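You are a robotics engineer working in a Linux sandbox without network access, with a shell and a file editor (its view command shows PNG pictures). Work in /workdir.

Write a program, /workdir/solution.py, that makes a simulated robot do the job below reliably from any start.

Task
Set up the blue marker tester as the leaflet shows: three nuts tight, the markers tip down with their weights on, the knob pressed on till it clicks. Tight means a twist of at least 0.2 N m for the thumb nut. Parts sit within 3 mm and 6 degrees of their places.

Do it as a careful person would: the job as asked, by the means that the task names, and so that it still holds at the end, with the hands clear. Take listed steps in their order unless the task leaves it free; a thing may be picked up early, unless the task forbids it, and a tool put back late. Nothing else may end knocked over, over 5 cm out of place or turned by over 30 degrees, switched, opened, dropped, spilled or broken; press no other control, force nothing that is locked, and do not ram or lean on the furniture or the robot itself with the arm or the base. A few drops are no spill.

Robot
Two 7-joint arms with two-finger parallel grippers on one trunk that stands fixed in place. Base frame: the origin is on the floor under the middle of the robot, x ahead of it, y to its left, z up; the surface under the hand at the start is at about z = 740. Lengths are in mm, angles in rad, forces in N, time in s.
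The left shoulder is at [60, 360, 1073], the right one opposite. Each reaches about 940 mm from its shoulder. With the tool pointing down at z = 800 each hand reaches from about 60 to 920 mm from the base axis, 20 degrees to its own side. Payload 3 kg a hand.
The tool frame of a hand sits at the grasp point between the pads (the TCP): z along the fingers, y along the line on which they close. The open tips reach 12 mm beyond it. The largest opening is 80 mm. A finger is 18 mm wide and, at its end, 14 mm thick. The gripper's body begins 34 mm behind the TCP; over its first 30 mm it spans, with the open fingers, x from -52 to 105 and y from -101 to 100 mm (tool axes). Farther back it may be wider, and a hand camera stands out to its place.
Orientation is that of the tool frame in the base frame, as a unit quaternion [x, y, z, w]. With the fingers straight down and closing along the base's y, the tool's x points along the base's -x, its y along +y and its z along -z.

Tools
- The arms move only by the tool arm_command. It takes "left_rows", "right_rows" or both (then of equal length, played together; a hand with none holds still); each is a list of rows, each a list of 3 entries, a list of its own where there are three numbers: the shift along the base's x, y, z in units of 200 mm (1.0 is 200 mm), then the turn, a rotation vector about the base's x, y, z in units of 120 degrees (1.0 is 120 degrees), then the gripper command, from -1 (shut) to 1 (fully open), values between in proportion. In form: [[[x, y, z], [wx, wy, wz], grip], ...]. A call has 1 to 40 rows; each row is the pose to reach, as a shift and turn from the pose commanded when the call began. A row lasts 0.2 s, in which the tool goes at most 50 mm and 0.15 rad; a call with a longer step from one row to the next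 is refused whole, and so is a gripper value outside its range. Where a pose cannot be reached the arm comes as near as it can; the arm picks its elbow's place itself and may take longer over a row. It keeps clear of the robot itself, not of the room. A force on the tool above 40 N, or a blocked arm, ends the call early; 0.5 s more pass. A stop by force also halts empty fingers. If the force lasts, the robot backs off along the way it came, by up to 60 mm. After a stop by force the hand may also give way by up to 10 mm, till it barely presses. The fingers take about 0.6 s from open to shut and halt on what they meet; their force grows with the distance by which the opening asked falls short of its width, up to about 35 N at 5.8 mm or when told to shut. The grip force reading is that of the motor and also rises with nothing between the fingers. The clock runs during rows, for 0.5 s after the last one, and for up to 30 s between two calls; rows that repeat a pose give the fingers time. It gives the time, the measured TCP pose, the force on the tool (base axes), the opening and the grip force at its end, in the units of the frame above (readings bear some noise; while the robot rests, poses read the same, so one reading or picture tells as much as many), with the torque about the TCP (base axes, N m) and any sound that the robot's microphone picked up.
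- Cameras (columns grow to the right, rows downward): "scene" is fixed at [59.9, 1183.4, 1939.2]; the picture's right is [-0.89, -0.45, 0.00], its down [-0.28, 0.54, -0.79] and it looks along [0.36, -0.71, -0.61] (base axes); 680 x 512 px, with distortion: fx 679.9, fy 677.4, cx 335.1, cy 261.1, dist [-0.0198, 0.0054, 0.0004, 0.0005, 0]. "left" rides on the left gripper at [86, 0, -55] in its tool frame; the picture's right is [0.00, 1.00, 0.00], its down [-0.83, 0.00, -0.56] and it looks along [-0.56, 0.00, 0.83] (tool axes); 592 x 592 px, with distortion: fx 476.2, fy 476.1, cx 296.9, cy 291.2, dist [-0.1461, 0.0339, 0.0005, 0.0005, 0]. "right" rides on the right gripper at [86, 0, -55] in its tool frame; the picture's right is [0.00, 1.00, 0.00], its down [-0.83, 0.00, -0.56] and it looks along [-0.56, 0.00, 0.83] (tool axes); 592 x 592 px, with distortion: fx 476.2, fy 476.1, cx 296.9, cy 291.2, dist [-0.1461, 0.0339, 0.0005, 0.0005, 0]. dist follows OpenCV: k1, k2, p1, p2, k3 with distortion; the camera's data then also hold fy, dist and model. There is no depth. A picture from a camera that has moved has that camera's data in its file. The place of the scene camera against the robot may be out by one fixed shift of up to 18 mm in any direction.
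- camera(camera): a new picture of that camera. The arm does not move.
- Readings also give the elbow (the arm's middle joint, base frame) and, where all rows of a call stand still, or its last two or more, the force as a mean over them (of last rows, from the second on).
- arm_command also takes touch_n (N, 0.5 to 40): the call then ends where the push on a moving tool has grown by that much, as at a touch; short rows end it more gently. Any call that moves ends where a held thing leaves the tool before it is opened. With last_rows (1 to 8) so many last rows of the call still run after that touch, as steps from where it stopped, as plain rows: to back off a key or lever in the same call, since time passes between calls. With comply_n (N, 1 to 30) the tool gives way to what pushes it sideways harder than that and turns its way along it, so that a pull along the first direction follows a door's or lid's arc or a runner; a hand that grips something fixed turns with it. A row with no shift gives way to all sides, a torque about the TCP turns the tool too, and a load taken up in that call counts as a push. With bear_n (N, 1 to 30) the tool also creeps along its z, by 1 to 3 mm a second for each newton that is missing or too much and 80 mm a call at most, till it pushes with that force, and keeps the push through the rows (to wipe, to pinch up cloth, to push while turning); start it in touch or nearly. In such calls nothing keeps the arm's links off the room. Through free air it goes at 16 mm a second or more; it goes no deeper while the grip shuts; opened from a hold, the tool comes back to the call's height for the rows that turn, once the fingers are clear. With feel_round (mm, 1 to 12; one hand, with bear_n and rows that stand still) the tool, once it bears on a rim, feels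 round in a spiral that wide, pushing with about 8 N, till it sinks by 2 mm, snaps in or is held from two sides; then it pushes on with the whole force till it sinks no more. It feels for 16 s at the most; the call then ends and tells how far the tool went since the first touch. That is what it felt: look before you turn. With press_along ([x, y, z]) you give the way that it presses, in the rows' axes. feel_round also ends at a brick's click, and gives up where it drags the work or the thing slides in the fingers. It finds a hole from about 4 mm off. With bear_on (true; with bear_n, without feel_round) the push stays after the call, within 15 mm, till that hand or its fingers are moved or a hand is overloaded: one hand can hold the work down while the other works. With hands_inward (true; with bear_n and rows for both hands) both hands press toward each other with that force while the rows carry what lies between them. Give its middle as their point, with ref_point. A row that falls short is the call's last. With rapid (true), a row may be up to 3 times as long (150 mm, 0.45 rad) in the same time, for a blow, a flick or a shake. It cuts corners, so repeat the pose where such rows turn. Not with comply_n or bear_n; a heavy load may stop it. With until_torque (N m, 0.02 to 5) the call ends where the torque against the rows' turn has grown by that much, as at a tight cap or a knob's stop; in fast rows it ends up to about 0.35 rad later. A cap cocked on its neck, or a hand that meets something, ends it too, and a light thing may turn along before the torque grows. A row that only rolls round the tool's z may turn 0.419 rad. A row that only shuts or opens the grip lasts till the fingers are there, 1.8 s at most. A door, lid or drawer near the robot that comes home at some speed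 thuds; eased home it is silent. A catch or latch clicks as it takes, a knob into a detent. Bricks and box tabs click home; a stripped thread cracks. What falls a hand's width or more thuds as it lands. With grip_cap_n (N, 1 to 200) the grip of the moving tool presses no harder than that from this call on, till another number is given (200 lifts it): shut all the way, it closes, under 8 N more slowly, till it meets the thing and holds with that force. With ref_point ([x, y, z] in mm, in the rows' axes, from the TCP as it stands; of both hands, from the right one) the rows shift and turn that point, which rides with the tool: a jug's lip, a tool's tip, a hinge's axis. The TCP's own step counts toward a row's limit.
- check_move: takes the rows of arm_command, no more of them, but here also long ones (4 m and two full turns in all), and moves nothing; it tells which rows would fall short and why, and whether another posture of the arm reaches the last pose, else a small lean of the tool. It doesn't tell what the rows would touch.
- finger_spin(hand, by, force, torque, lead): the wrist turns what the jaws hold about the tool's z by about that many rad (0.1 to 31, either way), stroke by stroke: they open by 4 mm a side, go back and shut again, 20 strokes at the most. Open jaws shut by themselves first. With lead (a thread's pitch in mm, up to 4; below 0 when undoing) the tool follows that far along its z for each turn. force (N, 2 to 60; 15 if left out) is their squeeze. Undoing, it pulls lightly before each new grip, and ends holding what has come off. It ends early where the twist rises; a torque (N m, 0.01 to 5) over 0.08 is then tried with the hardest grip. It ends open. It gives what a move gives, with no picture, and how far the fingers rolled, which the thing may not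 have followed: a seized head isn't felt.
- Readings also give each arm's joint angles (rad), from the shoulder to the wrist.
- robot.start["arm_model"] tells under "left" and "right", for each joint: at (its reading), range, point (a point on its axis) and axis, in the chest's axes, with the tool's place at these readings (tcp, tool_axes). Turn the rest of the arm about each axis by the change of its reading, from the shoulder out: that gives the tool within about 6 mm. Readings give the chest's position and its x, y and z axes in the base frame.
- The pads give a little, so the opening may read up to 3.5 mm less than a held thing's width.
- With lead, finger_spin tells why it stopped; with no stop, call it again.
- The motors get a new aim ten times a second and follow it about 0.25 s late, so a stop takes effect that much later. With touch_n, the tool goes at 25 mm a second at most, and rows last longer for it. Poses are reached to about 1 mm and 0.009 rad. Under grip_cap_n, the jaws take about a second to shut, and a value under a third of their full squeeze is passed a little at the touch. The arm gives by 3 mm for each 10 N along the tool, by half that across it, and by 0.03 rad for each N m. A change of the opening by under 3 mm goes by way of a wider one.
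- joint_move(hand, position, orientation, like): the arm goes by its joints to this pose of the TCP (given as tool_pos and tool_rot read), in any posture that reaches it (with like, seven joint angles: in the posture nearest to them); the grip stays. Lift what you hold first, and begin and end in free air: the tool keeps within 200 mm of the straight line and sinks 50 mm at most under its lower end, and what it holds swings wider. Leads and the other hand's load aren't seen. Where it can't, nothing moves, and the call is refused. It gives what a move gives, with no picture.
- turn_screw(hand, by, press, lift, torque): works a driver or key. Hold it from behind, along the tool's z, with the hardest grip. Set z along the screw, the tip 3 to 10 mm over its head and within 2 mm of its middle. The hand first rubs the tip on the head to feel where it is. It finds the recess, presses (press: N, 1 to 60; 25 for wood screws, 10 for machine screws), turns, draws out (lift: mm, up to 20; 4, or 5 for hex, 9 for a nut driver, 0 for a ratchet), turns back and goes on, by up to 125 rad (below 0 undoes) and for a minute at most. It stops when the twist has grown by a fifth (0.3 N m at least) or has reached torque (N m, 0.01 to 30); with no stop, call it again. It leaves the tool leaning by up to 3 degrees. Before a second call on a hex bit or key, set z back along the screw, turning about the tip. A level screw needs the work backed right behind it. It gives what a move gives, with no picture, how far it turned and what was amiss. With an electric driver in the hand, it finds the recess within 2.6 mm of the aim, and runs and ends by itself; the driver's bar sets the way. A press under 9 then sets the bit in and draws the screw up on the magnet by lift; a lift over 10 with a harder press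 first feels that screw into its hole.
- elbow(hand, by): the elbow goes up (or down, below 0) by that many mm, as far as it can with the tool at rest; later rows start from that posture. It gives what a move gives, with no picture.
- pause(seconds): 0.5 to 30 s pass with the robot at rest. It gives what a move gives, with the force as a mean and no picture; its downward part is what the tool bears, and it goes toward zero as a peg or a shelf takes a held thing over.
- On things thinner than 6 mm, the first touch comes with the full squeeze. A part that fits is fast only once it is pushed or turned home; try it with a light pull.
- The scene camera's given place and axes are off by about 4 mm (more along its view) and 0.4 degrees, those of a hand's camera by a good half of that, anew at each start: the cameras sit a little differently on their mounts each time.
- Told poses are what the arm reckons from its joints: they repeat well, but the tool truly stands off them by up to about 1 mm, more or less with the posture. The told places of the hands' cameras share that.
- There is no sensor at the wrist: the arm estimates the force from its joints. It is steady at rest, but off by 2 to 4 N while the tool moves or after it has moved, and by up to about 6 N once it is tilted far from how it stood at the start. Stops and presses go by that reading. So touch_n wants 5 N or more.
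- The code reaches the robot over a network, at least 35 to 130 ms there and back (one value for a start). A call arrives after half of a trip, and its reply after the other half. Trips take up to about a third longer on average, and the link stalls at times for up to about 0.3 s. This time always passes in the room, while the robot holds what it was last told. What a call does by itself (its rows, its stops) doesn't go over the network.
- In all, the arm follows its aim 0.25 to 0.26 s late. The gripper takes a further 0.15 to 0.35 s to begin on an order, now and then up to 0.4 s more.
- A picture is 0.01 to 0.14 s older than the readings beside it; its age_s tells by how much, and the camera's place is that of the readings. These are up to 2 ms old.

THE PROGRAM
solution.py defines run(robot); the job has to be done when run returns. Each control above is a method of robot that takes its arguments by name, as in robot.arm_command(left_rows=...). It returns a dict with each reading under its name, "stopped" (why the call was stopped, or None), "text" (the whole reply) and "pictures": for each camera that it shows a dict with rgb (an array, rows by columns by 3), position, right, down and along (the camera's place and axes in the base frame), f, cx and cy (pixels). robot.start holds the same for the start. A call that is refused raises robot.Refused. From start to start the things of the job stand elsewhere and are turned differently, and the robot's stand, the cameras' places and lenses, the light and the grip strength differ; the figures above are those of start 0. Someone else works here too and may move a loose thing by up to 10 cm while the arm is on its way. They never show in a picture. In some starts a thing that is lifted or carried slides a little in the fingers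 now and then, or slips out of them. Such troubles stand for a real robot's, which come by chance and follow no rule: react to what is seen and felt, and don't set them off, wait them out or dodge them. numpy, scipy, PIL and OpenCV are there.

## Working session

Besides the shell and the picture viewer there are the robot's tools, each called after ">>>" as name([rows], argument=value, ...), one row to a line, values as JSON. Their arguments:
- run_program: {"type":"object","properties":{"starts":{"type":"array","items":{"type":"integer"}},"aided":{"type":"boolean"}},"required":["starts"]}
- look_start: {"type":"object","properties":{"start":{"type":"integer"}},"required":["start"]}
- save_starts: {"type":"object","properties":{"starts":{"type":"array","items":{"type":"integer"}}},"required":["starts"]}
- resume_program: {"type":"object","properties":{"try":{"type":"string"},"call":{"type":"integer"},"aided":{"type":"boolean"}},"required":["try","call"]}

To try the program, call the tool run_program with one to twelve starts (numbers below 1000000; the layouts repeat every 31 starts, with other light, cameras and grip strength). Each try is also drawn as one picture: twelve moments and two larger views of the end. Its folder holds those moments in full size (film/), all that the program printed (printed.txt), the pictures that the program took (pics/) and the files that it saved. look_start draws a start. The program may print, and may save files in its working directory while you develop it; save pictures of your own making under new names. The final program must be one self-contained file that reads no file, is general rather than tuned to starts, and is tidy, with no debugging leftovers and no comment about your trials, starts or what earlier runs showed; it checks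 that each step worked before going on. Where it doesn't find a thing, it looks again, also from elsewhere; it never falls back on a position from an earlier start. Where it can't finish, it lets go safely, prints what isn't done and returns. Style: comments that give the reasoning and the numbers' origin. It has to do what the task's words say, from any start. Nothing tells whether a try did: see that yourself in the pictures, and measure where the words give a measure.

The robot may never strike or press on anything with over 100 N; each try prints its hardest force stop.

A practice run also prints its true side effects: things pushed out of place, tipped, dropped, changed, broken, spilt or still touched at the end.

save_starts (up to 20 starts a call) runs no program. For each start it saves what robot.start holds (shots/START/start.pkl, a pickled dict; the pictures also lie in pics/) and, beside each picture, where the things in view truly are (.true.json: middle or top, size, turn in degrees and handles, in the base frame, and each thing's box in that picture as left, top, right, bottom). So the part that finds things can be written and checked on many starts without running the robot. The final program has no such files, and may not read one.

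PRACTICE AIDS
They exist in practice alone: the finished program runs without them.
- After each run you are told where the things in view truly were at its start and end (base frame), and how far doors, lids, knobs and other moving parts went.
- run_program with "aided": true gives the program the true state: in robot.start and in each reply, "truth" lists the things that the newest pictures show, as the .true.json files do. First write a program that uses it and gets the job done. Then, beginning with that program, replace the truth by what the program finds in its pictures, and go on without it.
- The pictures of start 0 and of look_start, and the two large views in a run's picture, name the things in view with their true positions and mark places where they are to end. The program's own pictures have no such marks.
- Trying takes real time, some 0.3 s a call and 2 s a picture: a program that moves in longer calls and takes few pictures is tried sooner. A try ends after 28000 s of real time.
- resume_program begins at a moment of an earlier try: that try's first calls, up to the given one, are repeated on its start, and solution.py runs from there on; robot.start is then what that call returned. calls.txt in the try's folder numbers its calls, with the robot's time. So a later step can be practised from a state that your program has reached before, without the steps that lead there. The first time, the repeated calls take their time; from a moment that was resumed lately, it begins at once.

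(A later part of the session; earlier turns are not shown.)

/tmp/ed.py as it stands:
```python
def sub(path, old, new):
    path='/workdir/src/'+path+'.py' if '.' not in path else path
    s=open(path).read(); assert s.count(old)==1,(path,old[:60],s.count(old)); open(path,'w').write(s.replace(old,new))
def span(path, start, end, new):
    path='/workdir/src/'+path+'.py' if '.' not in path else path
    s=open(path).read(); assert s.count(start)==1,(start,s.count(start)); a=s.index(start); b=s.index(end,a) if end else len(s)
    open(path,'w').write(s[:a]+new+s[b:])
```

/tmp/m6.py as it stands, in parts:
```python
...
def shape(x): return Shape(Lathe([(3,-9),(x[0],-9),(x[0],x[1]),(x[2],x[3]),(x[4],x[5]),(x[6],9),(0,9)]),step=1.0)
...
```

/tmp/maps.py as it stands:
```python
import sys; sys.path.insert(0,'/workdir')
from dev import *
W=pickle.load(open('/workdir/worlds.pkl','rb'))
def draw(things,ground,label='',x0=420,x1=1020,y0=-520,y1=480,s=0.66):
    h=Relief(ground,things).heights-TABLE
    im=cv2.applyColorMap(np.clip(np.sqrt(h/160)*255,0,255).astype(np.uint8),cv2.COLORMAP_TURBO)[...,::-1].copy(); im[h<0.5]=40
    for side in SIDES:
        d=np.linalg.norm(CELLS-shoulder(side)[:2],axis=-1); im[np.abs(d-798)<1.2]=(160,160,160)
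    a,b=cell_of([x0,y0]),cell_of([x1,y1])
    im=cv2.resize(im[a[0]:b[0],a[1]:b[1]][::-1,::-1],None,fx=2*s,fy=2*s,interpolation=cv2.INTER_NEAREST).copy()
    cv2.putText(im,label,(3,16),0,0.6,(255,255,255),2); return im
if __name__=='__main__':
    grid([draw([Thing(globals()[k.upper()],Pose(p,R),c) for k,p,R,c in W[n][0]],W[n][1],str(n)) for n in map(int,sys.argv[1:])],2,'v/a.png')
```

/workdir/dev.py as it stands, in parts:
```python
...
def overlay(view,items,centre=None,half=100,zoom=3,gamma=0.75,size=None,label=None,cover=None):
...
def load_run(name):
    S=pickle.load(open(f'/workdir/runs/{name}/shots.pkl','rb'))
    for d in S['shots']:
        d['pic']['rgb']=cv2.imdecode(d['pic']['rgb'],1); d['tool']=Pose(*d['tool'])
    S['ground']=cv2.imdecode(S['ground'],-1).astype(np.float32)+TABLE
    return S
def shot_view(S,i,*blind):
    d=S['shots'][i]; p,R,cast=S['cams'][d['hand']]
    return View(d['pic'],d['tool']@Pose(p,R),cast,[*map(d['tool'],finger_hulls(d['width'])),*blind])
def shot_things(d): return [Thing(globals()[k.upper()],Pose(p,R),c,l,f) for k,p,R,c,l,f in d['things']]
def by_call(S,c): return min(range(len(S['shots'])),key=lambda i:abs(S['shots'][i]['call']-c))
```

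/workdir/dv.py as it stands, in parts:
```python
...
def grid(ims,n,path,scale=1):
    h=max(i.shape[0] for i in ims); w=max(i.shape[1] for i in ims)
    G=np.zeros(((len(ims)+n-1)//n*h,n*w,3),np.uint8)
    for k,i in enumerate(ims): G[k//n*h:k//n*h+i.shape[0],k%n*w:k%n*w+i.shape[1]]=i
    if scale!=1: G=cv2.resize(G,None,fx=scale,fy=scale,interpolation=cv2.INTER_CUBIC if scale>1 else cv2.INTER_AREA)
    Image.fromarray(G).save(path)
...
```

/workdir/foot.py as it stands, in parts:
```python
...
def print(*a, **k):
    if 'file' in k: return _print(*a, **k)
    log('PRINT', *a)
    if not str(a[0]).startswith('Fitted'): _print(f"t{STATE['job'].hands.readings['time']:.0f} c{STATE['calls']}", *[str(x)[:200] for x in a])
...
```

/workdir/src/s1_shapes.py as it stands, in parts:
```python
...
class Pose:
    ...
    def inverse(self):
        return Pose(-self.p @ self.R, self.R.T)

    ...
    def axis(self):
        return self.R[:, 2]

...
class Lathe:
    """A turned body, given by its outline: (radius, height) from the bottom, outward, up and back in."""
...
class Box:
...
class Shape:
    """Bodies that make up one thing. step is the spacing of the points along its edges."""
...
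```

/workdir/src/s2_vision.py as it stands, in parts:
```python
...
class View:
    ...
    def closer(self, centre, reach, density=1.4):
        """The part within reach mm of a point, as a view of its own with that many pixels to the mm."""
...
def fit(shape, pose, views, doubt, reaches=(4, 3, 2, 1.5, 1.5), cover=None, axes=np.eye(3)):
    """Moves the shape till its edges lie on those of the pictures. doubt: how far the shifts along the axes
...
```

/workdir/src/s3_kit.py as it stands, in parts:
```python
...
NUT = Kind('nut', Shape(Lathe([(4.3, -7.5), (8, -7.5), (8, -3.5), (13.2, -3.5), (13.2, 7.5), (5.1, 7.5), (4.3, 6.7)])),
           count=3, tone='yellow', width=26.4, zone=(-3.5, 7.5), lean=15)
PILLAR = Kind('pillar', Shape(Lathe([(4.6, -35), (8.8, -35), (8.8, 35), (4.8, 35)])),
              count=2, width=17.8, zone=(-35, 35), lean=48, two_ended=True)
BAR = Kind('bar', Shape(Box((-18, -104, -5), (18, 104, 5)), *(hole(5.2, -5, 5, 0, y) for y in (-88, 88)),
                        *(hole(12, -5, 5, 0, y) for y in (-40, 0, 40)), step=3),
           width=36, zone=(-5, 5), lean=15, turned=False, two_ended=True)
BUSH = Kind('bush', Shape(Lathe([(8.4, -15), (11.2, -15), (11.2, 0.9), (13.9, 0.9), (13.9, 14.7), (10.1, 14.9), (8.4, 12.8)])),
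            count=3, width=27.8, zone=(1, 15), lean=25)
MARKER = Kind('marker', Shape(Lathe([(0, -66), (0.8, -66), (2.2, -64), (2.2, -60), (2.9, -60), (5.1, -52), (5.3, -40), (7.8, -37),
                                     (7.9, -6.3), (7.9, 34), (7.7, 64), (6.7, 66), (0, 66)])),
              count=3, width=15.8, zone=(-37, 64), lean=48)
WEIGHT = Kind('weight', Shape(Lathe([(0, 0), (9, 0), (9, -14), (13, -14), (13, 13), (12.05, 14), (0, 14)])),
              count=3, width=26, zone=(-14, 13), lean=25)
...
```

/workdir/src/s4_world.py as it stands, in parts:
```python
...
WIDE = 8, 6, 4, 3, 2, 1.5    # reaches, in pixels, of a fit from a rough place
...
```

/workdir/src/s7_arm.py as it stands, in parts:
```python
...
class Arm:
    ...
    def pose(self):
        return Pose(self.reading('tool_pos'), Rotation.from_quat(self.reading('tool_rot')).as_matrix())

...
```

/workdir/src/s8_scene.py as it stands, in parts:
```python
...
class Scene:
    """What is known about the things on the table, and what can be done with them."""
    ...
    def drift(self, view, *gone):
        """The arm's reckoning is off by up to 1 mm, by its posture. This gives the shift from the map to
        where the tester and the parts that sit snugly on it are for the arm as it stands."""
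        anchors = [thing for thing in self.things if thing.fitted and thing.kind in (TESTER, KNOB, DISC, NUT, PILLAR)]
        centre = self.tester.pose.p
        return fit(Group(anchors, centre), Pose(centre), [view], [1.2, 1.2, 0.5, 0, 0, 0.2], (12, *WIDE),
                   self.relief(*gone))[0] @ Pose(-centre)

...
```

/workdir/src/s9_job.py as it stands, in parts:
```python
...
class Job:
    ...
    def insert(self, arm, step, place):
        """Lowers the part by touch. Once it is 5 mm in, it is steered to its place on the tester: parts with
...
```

View /workdir/runs/025_start11/film.png

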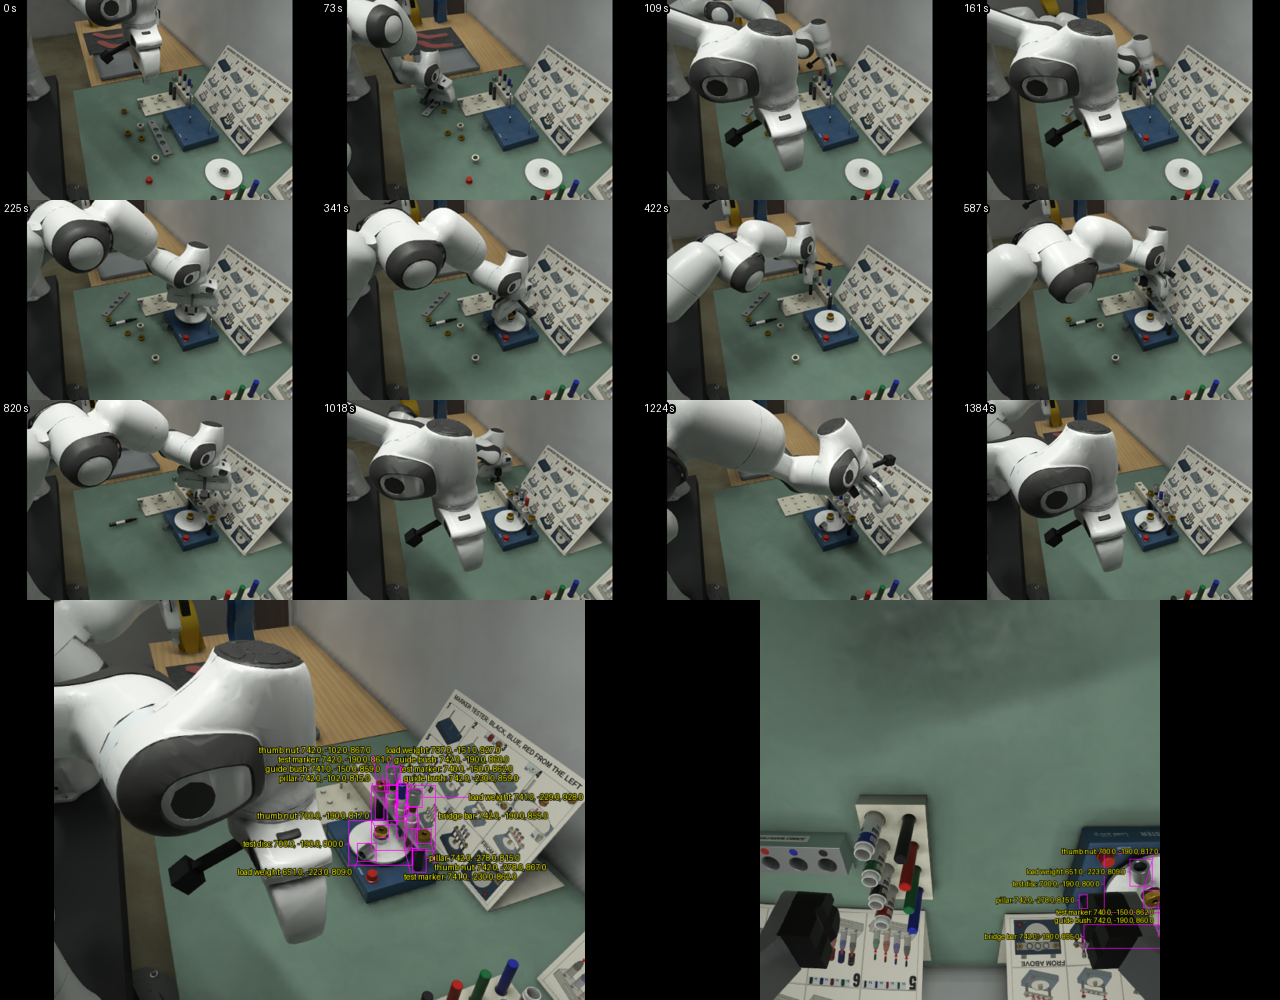

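```bash
cd /workdir; awk '/STEP the left weight/{f=1} f' runs/025_start11/log.txt | grep -v "picture:" | sed -E 's/ T\[[^]]*\]//; s/stopped in row.*/STOP/' | grep -E "sight|examine|short:|NUDGE|refit|drift|TAKE|Looking|STOP" | head -75 | cut -c1-170
```

```text
[ 944.7 c409] TAKE weight [ 600.7 -154.9  754. ] T0.0 right price 2.1 pitch 0 at [0.  0.  4.8] open 40 pick [ 600.7 -154.9  758.8] lean 0 yaw 360 place [ 741.1 -150.2  93
[ 948.6 c411] examine: weight was [ 600.7 -154.9  754. ] T0.0 seen [ 601.3 -154.4  754. ] T0.0 err [-0.7 -0.4 -0. ] trueT0 (0.2s)
[ 962.7 c418] drift: [ 0.4  0.1 -0.2] yaw -0.03 (0.1s)
[ 962.7 c418] sight: goal [ 740.8 -151.1  927.8] mouth [ 740.2 -152.1  927.8] (0.1s)
[ 967.2 c421] short: False [ 0.4  0.1 -0.5] (0.0s)
[ 967.2 c421] short: False [ 0.4  0.1 -0.5] (0.0s)
[ 972.8 c425] refit: weight [ 741.2 -151.7  925.4] T0.4 score 0.58 (0.0s)
[ 972.8 c425] examine: weight was [ 741.1 -150.2  928. ] T0.0 seen [ 741.2 -151.7  925.4] T0.4 err [ 0.2  1.3 -2.6] trueT2 (0.1s)
[ 972.8 c425] TAKE weight [544.9  25.5 764. ] T0.0 right price 1.1 pitch -3 at [0.  0.  5.3] open 40 pick [544.9  25.5 769.3] lean 3 yaw 30 place [ 741.  -190.2  933.3] l
[ 976.8 c427] examine: weight was [544.9  25.5 764. ] T0.0 seen [545.8  26.2 763.8] T0.1 err [-0.2  0.2 -0.2] trueT0 (0.2s)
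[ 989.1 c434] drift: [ 0.5  0.1 -0.1] yaw 0.04 (0.1s)
[ 989.1 c434] sight: goal [ 741.3 -190.7  927.9] mouth [ 741.  -191.3  927.8] (0.1s)
[ 993.6 c437] short: False [ 0.5  0.6 -0.8] (0.0s)
[ 993.6 c437] short: False [ 0.5  0.6 -0.8] (0.0s)
[ 998.6 c441] refit: weight [ 741.7 -192.3  925.6] T1.1 score 0.61 (0.0s)
[ 998.6 c441] examine: weight was [ 741.  -190.2  928. ] T0.0 seen [ 741.7 -192.3  925.6] T1.1 err [ 0.7  0.7 -2.4] trueT2 (0.1s)
[ 998.6 c441] TAKE weight [797.9 193.5 754. ] T0.0 left price 1.4 pitch 0 at [ 0.   0.  -0.2] open 40 pick [797.9 193.5 753.8] lean 0 yaw 270 place [592.  152.  753.8] le
[1007.0 c444] examine: weight was [797.9 193.5 754. ] T0.0 seen [799.  193.9 754. ] T0.0 err [ 0.  -0.1  0. ] trueT0 (0.2s)
      . 1028.0 c451 l n9 {'touch_n': 8} p[592.3, 152.4, 753.1] F[0.1, -0.4, 1.9] w25.4 g39 e1201 STOP
[1032.8 c455] examine: weight was [592.3 152.4 754. ] T0.0 seen [592.  152.2 754. ] T0.0 err [ 0.  -0.8 -0. ] trueT0 (0.2s)
[1032.8 c455] TAKE weight [592.  152.2 754. ] T0.0 right price 1.0 pitch 0 at [0.  0.  4.8] open 40 pick [592.  152.2 758.8] lean 0 yaw 90 place [ 741.  -230.2  932.8] le
[1041.8 c458] examine: weight was [592.  152.2 754. ] T0.0 seen [591.7 152.7 754. ] T0.0 err [-0.3 -0.3 -0. ] trueT0 (0.2s)
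[1054.7 c465] drift: [0.3 0.3 0. ] yaw 0.02 (0.1s)
[1054.7 c465] sight: goal [ 741.3 -229.8  928. ] mouth [ 741.2 -229.7  928. ] (0.1s)
[1059.2 c468] short: False [ 0.1  0.6 -0.9] (0.0s)
[1059.2 c468] short: False [ 0.1  0.6 -0.9] (0.0s)
[1065.0 c472] refit: weight [ 740.3 -229.2  927.4] T0.7 score 0.74 (0.0s)
[1065.0 c472] examine: weight was [ 741.  -230.2  928. ] T0.0 seen [ 740.3 -229.2  927.4] T0.7 err [-0.7 -0.2 -0.6] trueT1 (0.1s)
[1069.2 c474] drift: [ 1.   0.4 -0.3] yaw 0.00 (0.1s)
[1074.8 c476] drift: [ 0.4  0.1 -0.2] yaw 0.05 (0.1s)
[1074.8 c476] refit: weight [ 740.2 -153.4  927.7] T1.6 score 0.68 (0.0s)
[1074.8 c476] PRINT NUDGE [0.9 3.2 0. ]
[1074.8 c476] TAKE weight [ 741.1 -150.2  928. ] T0.0 right price 2.0 pitch 0 at [0.  0.  4.8] open 40 pick [ 741.1 -150.2  932.8] lean 0 yaw 67 place [ 741.1 -150.2  932
[1078.0 c478] refit: weight [ 741.2 -151.9  925.7] T1.2 score 0.62 (0.0s)
[1078.0 c478] examine: weight was [ 741.1 -150.2  928. ] T0.0 seen [ 741.2 -151.9  925.7] T1.2 err [ 0.2  1.1 -2.3] trueT2 (0.1s)
[1090.9 c487] refit: weight [ 740.5 -193.5  927.9] T1.4 score 0.70 (0.0s)
[1090.9 c487] PRINT NUDGE [0.5 3.3 0. ]
[1090.9 c487] TAKE weight [ 741.  -190.2  928. ] T0.0 right price 2.0 pitch 0 at [ 0.   0.  -4.2] open 40 pick [ 741.  -190.2  923.8] lean 0 yaw 52 place [ 741.  -190.2  
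[1093.9 c489] refit: weight [ 741.8 -192.4  925.5] T1.4 score 0.53 (0.0s)
[1093.9 c489] examine: weight was [ 741.  -190.2  928. ] T0.0 seen [ 741.8 -192.4  925.5] T1.4 err [ 0.8  0.6 -2.5] trueT2 (0.1s)
[1108.4 c498] refit: weight [ 739.7 -229.1  928.1] T0.4 score 0.62 (0.0s)
[1113.9 c500] drift: [ 0.8  0.6 -0.2] yaw 0.04 (0.1s)
[1119.5 c502] drift: [ 0.4  0.2 -0.2] yaw -0.00 (0.1s)
[1119.5 c502] refit: weight [ 742.9 -153.1  927.9] T1.6 score 0.65 (0.0s)
[1119.5 c502] PRINT NUDGE [-1.8  2.8  0. ]
[1119.5 c502] TAKE weight [ 741.1 -150.2  928. ] T0.0 right price 2.0 pitch 0 at [0.  0.  4.8] open 40 pick [ 741.1 -150.2  932.8] lean 0 yaw 67 place [ 741.1 -150.2  932
[1122.7 c504] refit: weight [ 743.7 -152.1  926.5] T1.4 score 0.69 (0.0s)
[1122.7 c504] examine: weight was [ 741.1 -150.2  928. ] T0.0 seen [ 743.7 -152.1  926.5] T1.4 err [-0.3  0.9 -1.5] trueT2 (0.1s)
[1128.1 c507] PRINT Looking again: the fingers met something at the weight.
[1154.3 c528] refit: board [668.7  19.4 750. ] T0.0 score 0.48 (0.6s)
[1154.3 c528] refit: weight [ 741.  -152.3  919.5] T0.7 score 0.25 (0.0s)
[1154.3 c528] refit: pillar [718.7 -30.  785. ] T1.8 score 0.05 (0.0s)
[1154.3 c528] refit: pillar [722.9  21.9 785. ] T1.0 score 0.06 (0.0s)
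[1154.3 c528] refit: pillar [722.5  70.4 785. ] T0.3 score 0.07 (0.0s)
[1154.3 c528] refit: marker [768.  -27.5 820. ] T1.8 score 0.08 (0.1s)
[1154.3 c528] refit: marker [767.9  17.9 820. ] T2.2 score 0.08 (0.1s)
[1154.3 c528] refit: marker [766.5  64.2 820. ] T2.2 score 0.07 (0.1s)
[1154.3 c528] TAKE weight [ 741.  -152.3  919.5] T0.7 right price 2.0 pitch 3 at [ 0.   0.  -3.7] open 40 pick [ 741.  -152.3  915.7] lean 2 yaw 82 place [ 741.1 -150.2  
[1167.5 c531] refit: weight [ 740.2 -152.1  922.9] T1.1 score 0.13 (0.0s)
[1168.8 c533] refit: weight [ 739.8 -153.2  920.6] T1.0 score 0.11 (0.0s)
[1168.8 c533] examine: weight was [ 741.  -152.3  919.5] T0.7 seen None (0.2s)
[1168.8 c533] PRINT Looking again: the weight is not where it was.
[1193.8 c554] refit: board [668.8  19.4 750. ] T0.0 score 0.49 (0.6s)
[1193.8 c554] refit: pillar [721.2 -33.9 785. ] T1.9 score 0.05 (0.0s)
[1193.8 c554] refit: pillar [722.6  18.3 785. ] T2.4 score 0.06 (0.0s)
[1193.8 c554] refit: pillar [723.6  65.9 785. ] T1.8 score 0.07 (0.0s)
[1193.8 c554] refit: marker [769.  -24.7 820. ] T0.0 score 0.20 (0.1s)
[1193.8 c554] refit: marker [768.6  19.1 820. ] T2.1 score 0.22 (0.0s)
[1193.8 c554] refit: marker [769.2  65.5 820. ] T3.0 score 0.11 (0.1s)
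[1193.8 c554] PRINT Looking again: no way to get at the weight.
[1249.5 c574] refit: board [668.8  19.5 750. ] T0.0 score 0.50 (0.6s)
[1249.5 c574] refit: pillar [721.  -29.2 785. ] T2.4 score 0.04 (0.1s)
[1249.5 c574] refit: pillar [722.9  18.7 785. ] T1.7 score 0.04 (0.0s)
[1249.5 c574] refit: pillar [723.   64.6 785. ] T1.7 score 0.07 (0.0s)
[1249.5 c574] refit: marker [768.8 -27.6 820. ] T0.6 score 0.07 (0.1s)
```

```bash
cd /workdir; awk '/STEP the left nut/{f=1} /STEP the right nut/{f=0} f' runs/025_start9/log.txt | grep "      \." | sed -E 's/stopped in row.*/STOP/' | tail -32 | cut -c1-150; echo; awk '/STEP the nut on/{f=1} /STEP the left pillar/{f=0} f' runs/025_start9/log.txt | grep "      \." | sed -E 's/stopped in row.*/STOP/' | tail -34 | cut -c1-150
```

```text
      . 447.4 c197 l n14  p[742.0, -1.4, 904.6] F[0.7, 0.7, 0.4] T[-0.07, 0.02, -0.01] w25.9 g42 e1195  
      . 448.9 c199 l n3  p[741.4, -2.1, 890.6] F[0.2, -0.7, -0.9] T[0.07, 0.08, 0.02] w25.9 g42 e1190  
      . 450.5 c200 l n5 {'touch_n': 8} p[741.9, -1.5, 884.3] F[-2.4, 0.2, 6.5] T[0.14, 0.04, -0.02] w25.9 g42 e1189  
      . 452.4 c201 l n1  p[741.9, -1.5, 884.3] F[0.4, -0.9, 0.5] T[0.04, -0.04, -0.07] w37.0 g0 e1189  
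      . 453.9 c202 l n4  p[741.8, -1.3, 899.8] F[-0.6, -1.0, -0.4] T[0.07, 0.01, -0.01] w37.0 g0 e1196  
      . 455.3 c203 l n4  p[742.0, 2.6, 939.4] F[0.3, -0.2, -1.0] T[0.06, 0.03, -0.07] w37.0 g0 e1208  
      . 459.6 c205 l n17  p[738.3, -4.3, 939.2] F[1.2, -0.2, -1.6] T[0.01, 0.01, -0.07] w37.0 g0 e1214  
      . 461.7 c207 l n7  p[742.6, -1.0, 903.7] F[1.0, 0.3, 0.0] T[0.09, 0.07, -0.09] w37.0 g0 e1198  
      . 462.8 c208 l n2  p[741.6, -1.5, 902.6] F[1.4, 0.0, 0.4] T[0.17, 0.1, -0.05] w37.0 g0 e1198  
      . 465.0 c209 l n8 {'touch_n': 8} p[742.4, -2.1, 875.8] F[0.4, 1.3, -0.5] T[-0.02, 0.08, -0.1] w37.0 g0 e1189  
      . 466.2 c210 l n1  p[742.3, -1.6, 875.9] F[-0.9, 3.5, -0.6] T[-0.06, 0.0, -0.08] w25.4 g42 e1189  
      . 476.4 c211 l n40  p[741.9, -2.6, 875.6] F[0.0, -0.8, 0.8] T[0.18, -0.04, -0.01] w36.5 g0 e1188  
      . 486.8 c212 l n40  p[741.6, -1.9, 874.6] F[-1.7, 2.3, -0.1] T[0.09, 0.13, -0.02] w25.2 g42 e1173  
      . 497.7 c213 l n40  p[741.9, -1.9, 875.5] F[1.3, -1.7, 1.1] T[0.28, 0.04, -0.07] w25.2 g43 e1187  
      . 507.6 c214 l n40  p[742.4, -2.4, 875.5] F[0.1, 0.2, 0.6] T[0.02, -0.01, -0.12] w36.2 g0 e1189  
      . 518.1 c215 l n40  p[742.7, -2.0, 875.6] F[0.9, -0.3, 0.7] T[0.07, 0.05, -0.03] w36.2 g0 e1184  
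      . 521.0 c216 l n7  p[741.9, -1.9, 876.0] F[-0.5, 1.1, 0.3] T[-0.09, 0.01, -0.04] w25.4 g42 e1189  
      . 526.6 c217 l n25 {'until_torque': 0.2} p[741.9, -1.9, 875.8] F[1.3, 0.2, 0.3] T[-0.02, 0.07, 0.02] w25.2 g42 e1186  
      . 529.6 c218 l n6  p[742.0, -1.9, 876.2] F[-0.9, 0.9, -0.7] T[0.06, -0.17, -0.02] w26.2 g42 e1189  
      . 535.6 c219 l n25 {'until_torque': 0.2} p[742.0, -2.0, 875.9] F[1.0, 0.0, 0.0] T[-0.02, -0.08, -0.14] w26.2 g43 e1185  
      . 538.6 c220 l n6  p[742.0, -1.9, 875.8] F[0.3, 0.1, 0.1] T[0.15, -0.11, 0.07] w25.2 g42 e1187  
      . 542.0 c221 l n25 {'until_torque': 0.2} p[742.1, -2.0, 875.6] F[1.5, -0.8, -0.7] T[0.03, -0.19, -0.16] w25.2 g42 e1187 STOP
      . 544.6 c222 l n4  p[742.0, -1.9, 875.5] F[0.8, 0.9, -0.6] T[0.14, 0.34, -0.05] w25.9 g42 e1188  
      . 546.6 c223 l n25 {'until_torque': 0.2} p[742.3, -1.8, 875.5] F[2.1, -0.6, -0.9] T[0.11, 0.06, -0.19] w25.2 g42 e1187 STOP
      . 549.0 c224 l n3  p[742.2, -1.7, 875.4] F[2.5, -1.9, -0.9] T[0.22, -0.01, 0.0] w25.9 g42 e1188  
      . 551.0 c225 l n17 {'until_torque': 0.35} p[742.8, -1.6, 875.3] F[-1.8, 0.4, 0.1] T[0.22, 0.04, -0.15] w25.2 g42 e1187 STOP
      . 553.4 c226 l n3  p[742.6, -1.4, 875.1] F[-2.8, 0.3, 1.8] T[0.34, 0.17, 0.07] w26.2 g42 e1187  
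      . 556.0 c227 l n17 {'until_torque': 0.35} p[742.6, -1.7, 875.1] F[-1.1, 1.2, 0.2] T[0.12, 0.02, -0.22] w25.2 g42 e1187 STOP
      . 558.6 c228 l n4  p[742.3, -1.7, 875.0] F[-2.3, 1.5, 1.3] T[-0.24, -0.32, -0.05] w25.9 g42 e1187  
      . 560.1 c229 l n1  p[742.3, -1.7, 875.0] F[0.0, 0.9, 0.7] T[-0.11, -0.08, -0.11] w37.0 g0 e1188  
      . 561.5 c230 l n4  p[742.0, -1.7, 895.1] F[1.4, -0.3, -0.9] T[-0.03, 0.08, -0.1] w37.0 g0 e1196  
      . 563.5 c231 l n7  p[739.1, -4.1, 932.3] F[0.3, -0.9, -0.7] T[0.27, -0.04, -0.07] w37.0 g0 e1210  

      . 195.3 c102 r n14  p[700.0, -90.3, 855.1] F[0.3, -1.0, 0.4] T[0.03, 0.12, 0.0] w25.9 g42 e1255  
      . 196.8 c104 r n3  p[699.5, -90.9, 841.3] F[-0.5, 0.1, 0.6] T[-0.11, -0.09, 0.01] w25.9 g42 e1249  
      . 198.5 c105 r n5 {'touch_n': 8} p[699.5, -90.6, 834.2] F[-0.4, -0.2, 0.8] T[-0.09, 0.03, -0.02] w25.9 g42 e1247 STOP
      . 199.7 c106 r n1  p[699.5, -90.6, 834.2] F[-0.2, -0.1, 0.7] T[-0.11, 0.0, -0.02] w37.0 g0 e1247  
      . 201.1 c107 r n4  p[699.4, -90.8, 854.2] F[0.5, 0.7, -2.3] T[-0.27, 0.08, -0.15] w37.0 g0 e1257  
      . 203.1 c108 r n7  p[692.8, -106.5, 875.1] F[0.0, -0.8, 0.3] T[-0.06, 0.12, 0.08] w37.0 g0 e1275  
      . 206.6 c110 r n13  p[399.3, -480.0, 1060.3] F[0.8, 0.1, 0.3] T[-0.07, 0.2, -0.23] w37.0 g0 e1375  
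      . 210.6 c111 l n16  p[696.3, -86.1, 889.3] F[-1.0, -0.1, -0.5] T[0.0, -0.12, -0.12] w37.0 g0 e1181  
      . 212.7 c113 l n7  p[700.0, -89.7, 853.5] F[-0.1, -1.0, 0.3] T[0.12, -0.07, 0.02] w37.0 g0 e1160  
      . 213.7 c114 l n2  p[700.0, -89.8, 853.6] F[-0.4, -0.9, -0.5] T[0.13, -0.03, 0.0] w37.0 g0 e1160  
      . 215.9 c115 l n8 {'touch_n': 8} p[699.2, -89.8, 824.3] F[0.6, -1.3, -0.6] T[0.08, -0.16, -0.01] w37.0 g0 e1143  
      . 217.1 c116 l n1  p[699.4, -89.7, 824.5] F[1.2, -0.8, -0.7] T[0.04, -0.17, -0.03] w26.4 g42 e1143  
      . 229.8 c117 l n40  p[699.6, -89.6, 825.0] F[-0.1, -0.1, -0.9] T[-0.03, 0.01, 0.05] w36.7 g0 e1138  
      . 242.6 c118 l n40  p[699.9, -89.9, 824.7] F[-0.1, -1.6, -0.1] T[0.25, -0.09, -0.11] w25.2 g42 e1137  
      . 255.2 c119 l n40  p[699.3, -89.5, 825.0] F[-0.2, 0.4, 0.4] T[0.02, -0.19, -0.06] w36.2 g0 e1144  
      . 268.5 c120 l n40  p[699.8, -90.2, 824.4] F[-0.4, -0.4, -0.8] T[0.05, -0.11, 0.06] w36.2 g0 e1136  
      . 281.5 c121 l n40  p[699.9, -89.5, 824.6] F[3.4, 0.2, 0.1] T[0.19, 0.26, -0.12] w26.2 g42 e1138  
      . 294.1 c122 l n40  p[699.7, -89.7, 825.1] F[1.1, -0.3, -1.1] T[0.09, 0.07, -0.11] w36.2 g0 e1140  
      . 295.9 c123 l n2  p[699.5, -89.5, 824.3] F[1.0, -1.4, 0.3] T[0.05, -0.03, -0.06] w26.2 g41 e1142  
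      . 302.0 c124 l n25 {'until_torque': 0.2} p[700.2, -89.6, 824.0] F[5.7, 0.3, 0.2] T[-0.07, -0.01, 0.01] w26.2 g42 e1134  
      . 305.4 c125 l n6  p[699.5, -89.5, 825.0] F[-1.5, 2.1, -0.2] T[-0.1, -0.14, -0.07] w25.2 g42 e1143  
      . 311.0 c126 l n25 {'until_torque': 0.2} p[700.0, -89.6, 824.9] F[2.3, 1.6, -0.6] T[-0.04, 0.0, 0.04] w25.2 g41 e1136  
      . 314.0 c127 l n6  p[699.4, -89.5, 825.7] F[-0.4, -0.5, 2.1] T[0.0, -0.11, -0.03] w26.2 g42 e1146  
      . 316.4 c128 l n25 {'until_torque': 0.2} p[699.6, -89.3, 825.6] F[-0.5, 0.1, 1.6] T[0.11, -0.15, -0.31] w26.2 g42 e1145 STOP
      . 318.0 c129 l n3  p[699.3, -89.4, 825.4] F[1.2, -1.5, -1.3] T[0.09, -0.19, -0.1] w25.2 g42 e1146  
      . 319.4 c130 l n25 {'until_torque': 0.2} p[699.4, -89.3, 825.3] F[0.9, -1.1, -1.3] T[0.17, -0.04, -0.25] w25.2 g42 e1145 STOP
      . 321.8 c131 l n3  p[699.4, -89.4, 825.3] F[-1.2, 0.4, -0.5] T[0.08, -0.2, -0.11] w25.7 g42 e1146  
      . 323.1 c132 l n17 {'until_torque': 0.35} p[699.4, -89.3, 825.3] F[0.9, -0.5, -0.9] T[0.02, -0.02, -0.2] w25.2 g42 e1146 STOP
      . 325.5 c133 l n3  p[699.3, -89.4, 825.2] F[0.9, -1.6, -0.2] T[0.1, -0.02, -0.12] w25.9 g42 e1146  
      . 327.0 c134 l n17 {'until_torque': 0.35} p[699.3, -89.2, 825.3] F[0.9, 0.7, -0.9] T[0.0, -0.05, -0.25] w25.2 g42 e1145 STOP
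      . 329.0 c135 l n3  p[699.3, -89.4, 825.4] F[-0.3, 0.2, -0.4] T[-0.08, -0.12, 0.0] w25.9 g42 e1146  
      . 330.5 c136 l n1  p[699.3, -89.4, 825.5] F[1.2, 0.5, -0.7] T[-0.04, 0.01, -0.06] w37.0 g0 e1146  
      . 331.9 c137 l n4  p[698.9, -89.2, 845.5] F[0.0, 0.7, -0.7] T[-0.1, -0.09, 0.07] w37.0 g0 e1157  
      . 333.9 c138 l n7  p[697.0, -86.7, 882.5] F[-0.6, 0.9, -0.3] T[-0.06, -0.16, 0.03] w37.0 g0 e1180  
```

```bash
cd /workdir; for n in 0 8 9 11; do d=runs/025_start$n; echo $n $(stat -c '%w' $d | cut -c12-19) $(ls -l --time-style=+%T $d | awk '{print $6,$7}' | tr '\n' ' ') $(ls -l --time-style=+%T $d/pics | sed -n '2p;$p' | awk '{print $6,$7}'); done; head -5 runs/025_start0/calls.txt; awk '/NUDGE/{f=1} f' runs/025_start11/log.txt | grep -v "picture:" | sed -E 's/stopped in row.*/STOP/' | head -52 | cut -c1-150
```

```text
0 22:12:26 00:00:00 calls.txt 22:37:49 film 00:00:00 film.png 22:37:11 log.txt 22:36:34 pics 22:37:11 printed.txt 22:37:11 shots.pkl 22:12:26 solution.py 00:00:00 000_left.json 00:00:00 510_right.png
8 22:12:26 00:00:00 calls.txt 22:39:20 film 00:00:00 film.png 22:38:39 log.txt 22:38:04 pics 22:38:39 printed.txt 22:38:39 shots.pkl 22:12:26 solution.py 00:00:00 000_left.json 00:00:00 601_right.png
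9 22:12:26 00:00:00 calls.txt 22:37:20 film 00:00:00 film.png 22:36:41 log.txt 22:36:06 pics 22:36:41 printed.txt 22:36:41 shots.pkl 22:12:26 solution.py 00:00:00 000_left.json 00:00:00 519_right.png
11 22:12:27 00:00:00 calls.txt 22:43:10 film 00:00:00 film.png 22:42:27 log.txt 22:41:52 pics 22:42:27 printed.txt 22:42:28 shots.pkl 22:12:27 solution.py 00:00:00 000_left.json 00:00:00 668_right.png
1 2.7 s arm_command
2 2.8 s camera
3 2.9 s camera
4 4.9 s arm_command
5 5.0 s camera
[1074.8 c476] PRINT NUDGE [0.9 3.2 0. ]
[1074.8 c476] TAKE weight [ 741.1 -150.2  928. ] T0.0 right price 2.0 pitch 0 at [0.  0.  4.8] open 40 pick [ 741.1 -150.2  932.8] lean 0 yaw 67 place
      . 1078.0 c477 r n10  p[739.1, -154.9, 992.4] F[0.4, -1.0, -0.2] T[0.16, -0.21, 0.07] w40.2 g0 e1291  
[1078.0 c478] refit: weight [ 741.2 -151.9  925.7] T1.2 score 0.62 (0.0s)
[1078.0 c478] examine: weight was [ 741.1 -150.2  928. ] T0.0 seen [ 741.2 -151.9  925.7] T1.2 err [ 0.2  1.1 -2.3] trueT2 (0.1s)
      . 1080.2 c479 r n7  p[741.3, -151.6, 958.7] F[-0.4, -0.6, 0.5] T[0.14, -0.09, 0.26] w40.2 g0 e1281  
      . 1081.2 c480 r n2  p[741.2, -151.8, 958.6] F[0.0, -0.7, 0.1] T[0.09, 0.02, 0.18] w40.2 g0 e1281  
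      . 1083.4 c481 r n8 {'touch_n': 8} p[741.4, -152.4, 930.1] F[-0.3, -0.1, -0.4] T[0.05, -0.06, 0.2] w40.2 g0 e1271  
      . 1084.7 c482 r n1  p[741.4, -152.4, 930.2] F[-0.1, 0.0, -0.5] T[0.09, -0.02, 0.15] w25.4 g39 e1271  
      . 1085.7 c483 r n2  p[741.2, -152.3, 932.0] F[0.2, -0.5, -2.2] T[0.04, 0.01, 0.09] w25.4 g39 e1272  
      . 1086.7 c484 r n2  p[742.5, -149.5, 932.7] F[0.7, -0.2, -1.5] T[0.05, 0.05, 0.13] w25.4 g40 e1270  
      . 1087.9 c485 r n3 {'touch_n': 8} p[742.3, -148.5, 930.5] F[0.6, -0.1, 4.3] T[-0.1, 0.02, 0.09] w25.4 g38 e1270  
      . 1089.5 c486 r n1  p[742.3, -148.4, 930.5] F[1.0, -0.3, -0.6] T[0.0, 0.18, 0.05] w36.5 g0 e1270  
      . 1090.9 c487 r n4  p[742.0, -149.5, 948.0] F[-1.0, 0.7, -0.2] T[0.08, -0.17, -0.09] w36.5 g0 e1276  
[1090.9 c487] refit: weight [ 740.5 -193.5  927.9] T1.4 score 0.70 (0.0s)
[1090.9 c487] PRINT NUDGE [0.5 3.3 0. ]
[1090.9 c487] TAKE weight [ 741.  -190.2  928. ] T0.0 right price 2.0 pitch 0 at [ 0.   0.  -4.2] open 40 pick [ 741.  -190.2  923.8] lean 0 yaw 52 pl
      . 1093.9 c488 r n10  p[738.3, -193.5, 992.6] F[0.2, -1.5, 0.4] T[0.41, 0.06, 0.08] w39.4 g0 e1301  
[1093.9 c489] refit: weight [ 741.8 -192.4  925.5] T1.4 score 0.53 (0.0s)
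[1093.9 c489] examine: weight was [ 741.  -190.2  928. ] T0.0 seen [ 741.8 -192.4  925.5] T1.4 err [ 0.8  0.6 -2.5] trueT2 (0.1s)
      . 1096.3 c490 r n8  p[742.2, -192.8, 949.2] F[-0.1, -2.5, 0.0] T[0.25, -0.01, 0.17] w39.4 g0 e1287  
      . 1098.7 c491 r n9  p[742.4, -192.4, 949.3] F[0.2, -1.2, -0.7] T[0.26, -0.05, 0.27] w39.4 g0 e1286  
      . 1100.9 c492 r n8 {'touch_n': 8} p[741.6, -191.7, 921.4] F[-0.1, -0.3, 0.1] T[0.04, -0.23, 0.21] w39.4 g0 e1279  
      . 1102.1 c493 r n1  p[741.6, -191.8, 921.4] F[0.3, 0.0, 0.1] T[-0.01, -0.21, 0.19] w24.6 g39 e1279  
      . 1103.1 c494 r n2  p[741.6, -191.9, 923.0] F[0.3, -0.4, -1.1] T[0.08, -0.18, 0.01] w24.6 g39 e1279  
      . 1104.2 c495 r n2  p[742.2, -189.1, 923.1] F[0.8, -0.3, -0.7] T[-0.01, -0.12, 0.06] w24.6 g39 e1277  
      . 1105.4 c496 r n3 {'touch_n': 8} p[743.0, -189.0, 921.5] F[0.7, -0.7, 5.0] T[-0.05, 0.04, 0.18] w24.6 g39 e1276  
      . 1107.0 c497 r n1  p[743.1, -188.9, 921.1] F[0.4, -0.6, -0.2] T[-0.04, 0.0, 0.15] w35.6 g0 e1276  
      . 1108.4 c498 r n4  p[743.0, -188.9, 938.3] F[-0.5, -0.7, -1.6] T[0.02, 0.06, -0.14] w35.6 g0 e1282  
[1108.4 c498] refit: weight [ 739.7 -229.1  928.1] T0.4 score 0.62 (0.0s)
      . 1113.9 c499 r n24  p[745.0, -190.2, 992.8] F[-0.7, -0.7, 0.0] T[0.01, 0.02, 0.14] w59.7 g0 e1284  
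[1113.9 c500] drift: [ 0.8  0.6 -0.2] yaw 0.04 (0.1s)
      . 1119.5 c501 r n24  p[737.3, -190.1, 992.5] F[1.3, -0.2, -1.0] T[0.14, 0.0, 0.02] w59.7 g0 e1303  
[1119.5 c502] drift: [ 0.4  0.2 -0.2] yaw -0.00 (0.1s)
[1119.5 c502] refit: weight [ 742.9 -153.1  927.9] T1.6 score 0.65 (0.0s)
[1119.5 c502] PRINT NUDGE [-1.8  2.8  0. ]
[1119.5 c502] TAKE weight [ 741.1 -150.2  928. ] T0.0 right price 2.0 pitch 0 at [0.  0.  4.8] open 40 pick [ 741.1 -150.2  932.8] lean 0 yaw 67 place
      . 1122.7 c503 r n10  p[739.1, -154.8, 993.3] F[-1.0, -1.6, -0.9] T[0.28, -0.27, -0.06] w39.7 g0 e1291  
[1122.7 c504] refit: weight [ 743.7 -152.1  926.5] T1.4 score 0.69 (0.0s)
[1122.7 c504] examine: weight was [ 741.1 -150.2  928. ] T0.0 seen [ 743.7 -152.1  926.5] T1.4 err [-0.3  0.9 -1.5] trueT2 (0.1s)
      . 1124.9 c505 r n7  p[744.5, -151.7, 959.4] F[-0.3, -1.0, -2.1] T[0.05, -0.02, 0.02] w39.7 g0 e1276  
      . 1125.9 c506 r n2  p[744.2, -152.8, 958.8] F[-1.4, -0.8, -1.9] T[0.14, -0.01, -0.02] w39.7 g0 e1275  
      . 1128.1 c507 r n8 {'touch_n': 8} p[744.2, -151.9, 935.6] F[-1.0, 0.0, 6.8] T[-0.04, -0.02, 0.07] w40.0 g1 e1268  
[1128.1 c507] PRINT Looking again: the fingers met something at the weight.
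      . 1129.7 c508 r n1  p[744.2, -151.8, 935.5] F[-2.2, 0.4, -0.7] T[-0.07, -0.14, 0.17] w50.8 g0 e1267  
      . 1131.1 c509 r n4  p[743.7, -152.3, 952.0] F[-0.9, 0.6, -0.3] T[0.07, -0.08, -0.35] w50.8 g1 e1273  
      . 1135.2 c510 r n17  p[400.3, -479.8, 1060.2] F[-0.1, 0.2, 0.6] T[-0.04, -0.14, 0.1] w50.8 g0 e1383  
      . 1138.0 c511 l n11  p[514.0, 260.0, 1061.3] F[-1.2, 0.1, 1.0] T[0.01, -0.26, -0.02] w79.9 g0 e1305  
      . 1140.2 c514 l n7  p[513.9, 60.0, 1061.0] F[0.4, -0.3, 1.1] T[0.03, -0.13, -0.08] w79.9 g0 e1281  
      . 1142.5 c517 l n7  p[688.7, 33.8, 1064.1] F[-0.7, 0.3, 0.4] T[0.03, -0.09, -0.06] w79.9 g0 e1200  
      . 1145.0 c520 l n8  p[718.3, 259.7, 1065.1] F[-1.4, 0.4, 0.5] T[-0.01, -0.22, -0.06] w79.9 g0 e1229  
      . 1152.0 c523 l n31  p[788.2, 240.0, 1046.3] F[3.0, 1.4, 1.5] T[-0.03, 0.4, -0.08] w79.9 g0 e1300  
```

```bash
cd /workdir; for n in 0 9; do grep -B3 -A12 "PRINT Looking again: the left arm" runs/025_start$n/log.txt | head -17| cut -c1-260; done;  grep -A12 "\[1185.*PRINT Looking again: the left arm" runs/025_start8/log.txt | cut -c1-200; grep "out of reach" runs/025_start*/calls.txt | head -3 | cut -c1-600
```

```text
      . 895.4 c353 l n1  p[819.6, 71.0, 879.1] F[1.4, 0.3, 3.0] T[0.1, 0.18, 0.05] w14.7 g35 e1143  
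      . 896.8 c354 l n4  p[819.8, 70.8, 897.0] F[1.9, -0.3, 0.9] T[0.18, 0.24, 0.08] w14.7 g35 e1152  
      . 899.9 c355 l n19  p[793.8, -69.0, 1103.3] F[0.9, 0.5, 2.7] T[0.07, 0.16, 0.14] w14.7 g35 e1153  ['left hand out of reach, approached as far as the arm can: row 10 (row 10: the arm is stretched; short by 31.0 mm and 0.035 rad)']
[ 899.9 c355] PRINT Looking again: the left arm fell short of its aim by 89 mm.
      . 900.7 c356 l n13  p[792.6, -68.5, 1108.5] F[1.7, 1.0, 1.9] T[-0.02, 0.2, 0.07] w14.7 g35 e1159  ['left hand out of reach, approached as far as the arm can: row 1 (row 1: the arm is stretched; short by 6.0 mm and 0.0 rad)']
      . 905.2 c357 l n17  p[399.5, 479.6, 1059.3] F[1.3, 1.0, 1.2] T[0.0, 0.15, 0.2] w14.7 g35 e1370  
      . 908.0 c358 l n11  p[519.8, 259.5, 1061.9] F[0.5, 0.7, 1.4] T[0.06, -0.02, 0.12] w79.7 g0 e1391  ['heard: thud, thud']
[ 908.0 c359] picture: #63 (0.0s)
[ 908.0 c360] picture: #64 (0.0s)
      . 910.2 c361 l n7  p[519.4, 59.2, 1060.6] F[1.2, 0.8, 0.8] T[0.01, 0.05, 0.04] w79.7 g0 e1357  
[ 910.2 c362] picture: #65 (0.0s)
[ 910.2 c363] picture: #66 (0.0s)
      . 912.4 c364 l n7  p[691.0, 36.0, 1064.6] F[0.8, 0.6, 1.9] T[0.09, -0.05, 0.13] w79.7 g0 e1223  
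[ 912.4 c365] picture: #67 (0.0s)
[ 912.4 c366] picture: #68 (0.0s)
      . 914.8 c367 l n8  p[723.4, 259.8, 1064.6] F[2.3, 0.6, 1.6] T[0.06, 0.18, 0.13] w79.7 g0 e1266  
      . 831.2 c364 l n1  p[768.5, 71.8, 861.1] F[0.7, -0.1, 0.4] T[0.16, -0.02, -0.09] w14.6 g42 e1208  
      . 832.6 c365 l n4  p[768.2, 71.4, 878.9] F[0.4, -0.2, -0.9] T[0.19, -0.07, -0.05] w14.6 g42 e1216  
      . 835.5 c366 l n19  p[744.8, -64.5, 1080.6] F[0.4, 1.3, -0.7] T[-0.02, -0.03, -0.21] w14.6 g42 e1157  ['left hand out of reach, approached as far as the arm can: row 10 (row 10: the arm is stretched; short by 35.0 mm and 0.035 rad)']
[ 835.5 c366] PRINT Looking again: the left arm fell short of its aim by 85 mm.
      . 836.6 c367 l n12  p[743.3, -63.9, 1087.3] F[0.3, -0.2, -2.1] T[0.12, -0.08, -0.1] w14.6 g42 e1154  ['left hand out of reach, approached as far as the arm can: row 1 (row 1: the arm is stretched; short by 8.0 mm and 0.0 rad)']
      . 841.1 c368 l n16  p[400.0, 480.0, 1060.1] F[-0.2, 0.3, 0.1] T[0.06, -0.19, 0.06] w14.6 g42 e1369  
      . 843.9 c369 l n11  p[469.6, 260.8, 1061.2] F[-0.1, 0.2, -1.1] T[0.01, -0.02, 0.04] w79.7 g0 e1398  ['heard: thud, thud']
[ 843.9 c370] picture: #65 (0.0s)
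[ 843.9 c371] picture: #66 (0.0s)
      . 846.2 c372 l n7  p[470.6, 60.0, 1061.2] F[0.9, -1.6, -1.6] T[0.29, 0.15, -0.15] w79.7 g0 e1385  
[ 846.2 c373] picture: #67 (0.0s)
[ 846.2 c374] picture: #68 (0.0s)
      . 848.5 c375 l n7  p[653.5, 31.5, 1064.2] F[-0.6, -0.3, -0.6] T[0.18, 0.05, -0.06] w79.7 g0 e1285  
[ 848.5 c376] picture: #69 (0.0s)
[ 848.5 c377] picture: #70 (0.0s)
      . 851.0 c378 l n8  p[673.1, 260.4, 1064.8] F[-1.2, -0.1, -0.3] T[0.06, -0.06, 0.0] w79.7 g0 e1332  
[1185.6 c532] PRINT Looking again: the left arm fell short of its aim by 96 mm.
      . 1186.5 c533 l n14  p[741.7, -119.7, 1106.2] F[0.7, 0.3, -1.0] T[-0.03, -0.1, -0.04] w14.6 g38 e1171  ['left hand out of reach, approached as far as the arm can: row 1 (row 1: the arm is stretc
      . 1191.0 c534 l n17  p[399.5, 479.6, 1059.8] F[1.2, -0.8, -1.3] T[0.02, 0.19, -0.07] w14.6 g38 e1383  
      . 1194.7 c535 l n12  p[495.3, 310.0, 1061.4] F[1.9, -1.2, -0.7] T[0.07, 0.13, -0.14] w80.1 g0 e1397  ['heard: thud']
[1194.7 c536] picture: #123 (0.0s)
[1194.7 c537] picture: #124 (0.0s)
      . 1196.9 c538 l n7  p[494.4, 110.0, 1061.4] F[1.5, -1.9, -0.4] T[0.18, 0.15, -0.19] w80.1 g0 e1386  
[1196.9 c539] picture: #125 (0.0s)
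[1196.9 c540] picture: #126 (0.0s)
      . 1199.2 c541 l n7  p[679.6, 80.2, 1064.2] F[0.5, -1.2, -1.1] T[0.19, -0.02, -0.19] w80.1 g0 e1277  
[1199.2 c542] picture: #127 (0.0s)
[1199.2 c543] picture: #128 (0.0s)
      . 1201.6 c544 l n8  p[698.8, 309.8, 1064.6] F[1.3, -1.4, -1.2] T[0.21, 0.15, -0.11] w80.1 g0 e1313  
```

```bash
cd /workdir; export OMP_NUM_THREADS=1
cp /tmp/ed.py /tmp/h.py /tmp/maps.py bak/; cat > /tmp/w.py <<'E'
import sys; sys.path.insert(0,'/workdir')
from dev import *
S=load_run(sys.argv[1]); ims=[]
for c in map(int,sys.argv[2:]):
    i=by_call(S,c); things=shot_things(S['shots'][i]); sc=Scene(); sc.things=things; sc.tester=things[0]; sc.ground=S['ground']
    vs=[shot_view(S,i),shot_view(S,i+1)]
    for v in vs: v.camera=sc.drift(v).inverse()@v.camera
    items=[]
    for t in things:
        if t.kind in (BAR,BUSH,MARKER,WEIGHT):
            cover=Shape(*[Lathe(o.kind.shape.bodies[0].outline,at=o.pose.p) for o in things if o is not t and o.kind in (BUSH,WEIGHT,MARKER,NUT,PILLAR)],*[Box(o.pose.p-[18,104,5],o.pose.p+[18,104,5]) for o in things if o.kind is BAR and o is not t])
            cover.SIGHT=np.arange(1,120,3.)
            p,s=fit(t.kind.shape,t.pose,[v.closer(t.pose.p,t.kind.size+20,2.5) for v in vs],[2,2,0.1,2,2,1],(12,*WIDE),cover)
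            items.append((t.kind.shape,p))
            print(t.kind.name,t.pose.p.round(1),'off',p.p-t.pose.p,'lean',np.degrees(p.axis[:2]),f'{s:.2f}',*(('tip',p([0,0,-66])[:2]-t.pose.p[:2],'top',p([0,0,66])[:2]-t.pose.p[:2]) if t.kind is MARKER else ()))
    ims+=[overlay(v,[],things[0].pose([42,0,110]),half=170,size=640) for v in vs]
grid(ims,2,'v/a.png')
E
python /tmp/w.py 025_start11 474 500
```

```text
bar [ 741.  -190.2  855. ] off [-0.1   1.22 -0.  ] lean [0.26 0.47] 0.54
marker [ 741.  -190.2  862. ] off [-0.32 -1.44  0.02] lean [-0.48 -1.46] 0.42 tip [0.23 0.24] top [-0.87 -3.12]
marker [ 741.  -230.2  862. ] off [-0.77  0.58  0.02] lean [-0.45  0.35] 0.46 tip [-0.26  0.18] top [-1.28  0.98]
marker [ 741.1 -150.2  862. ] off [-0.65 -1.33  0.02] lean [-0.4  -1.79] 0.49 tip [-0.19  0.73] top [-1.11 -3.39]
bush [ 741.1 -150.2  859. ] off [-0.54 -0.84 -0.  ] lean [-0.2  -0.14] 0.57
bush [ 741.  -190.2  859. ] off [-0.19 -0.9  -0.  ] lean [-0.49 -0.05] 0.59
bush [ 741.  -230.2  859. ] off [-0.26  0.05  0.  ] lean [-0.18  0.22] 0.66
weight [ 741.1 -150.2  928. ] off [-0.9  -3.24 -0.03] lean [-0.38 -1.7 ] 0.66
weight [ 741.  -190.2  928. ] off [-0.57 -3.4  -0.02] lean [-0.23 -1.34] 0.68
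weight [ 741.  -230.2  928. ] off [-1.39  1.16  0.01] lean [-0.26  0.21] 0.61
bar [ 741.  -190.2  855. ] off [-0.12  0.64  0.01] lean [0.05 0.29] 0.53
marker [ 741.  -190.2  862. ] off [ 0.46 -1.09  0.  ] lean [ 3.39 -2.01] 0.51 tip [-3.45  1.22] top [ 4.36 -3.41]
marker [ 741.  -230.2  862. ] off [-0.92  0.54  0.01] lean [-0.46 -0.12] 0.45 tip [-0.39  0.68] top [-1.45  0.4 ]
marker [ 741.1 -150.2  862. ] off [ 0.72 -1.26  0.01] lean [ 0.44 -1.28] 0.45 tip [0.21 0.22] top [ 1.22 -2.74]
bush [ 741.1 -150.2  859. ] off [ 0.37 -0.77  0.01] lean [-0.67 -0.03] 0.60
bush [ 741.  -190.2  859. ] off [ 0.27 -1.    0.02] lean [ 0.33 -0.66] 0.63
bush [ 741.  -230.2  859. ] off [-0.32 -0.04  0.01] lean [-0.34  0.13] 0.66
weight [ 741.1 -150.2  928. ] off [ 1.86 -2.91 -0.01] lean [ 0.89 -1.38] 0.64
weight [ 741.  -190.2  928. ] off [-1.93  1.24 -0.  ] lean [-0.51 -0.01] 0.08
weight [ 741.  -230.2  928. ] off [-1.53  0.95  0.01] lean [-0.27  0.2 ] 0.62
```

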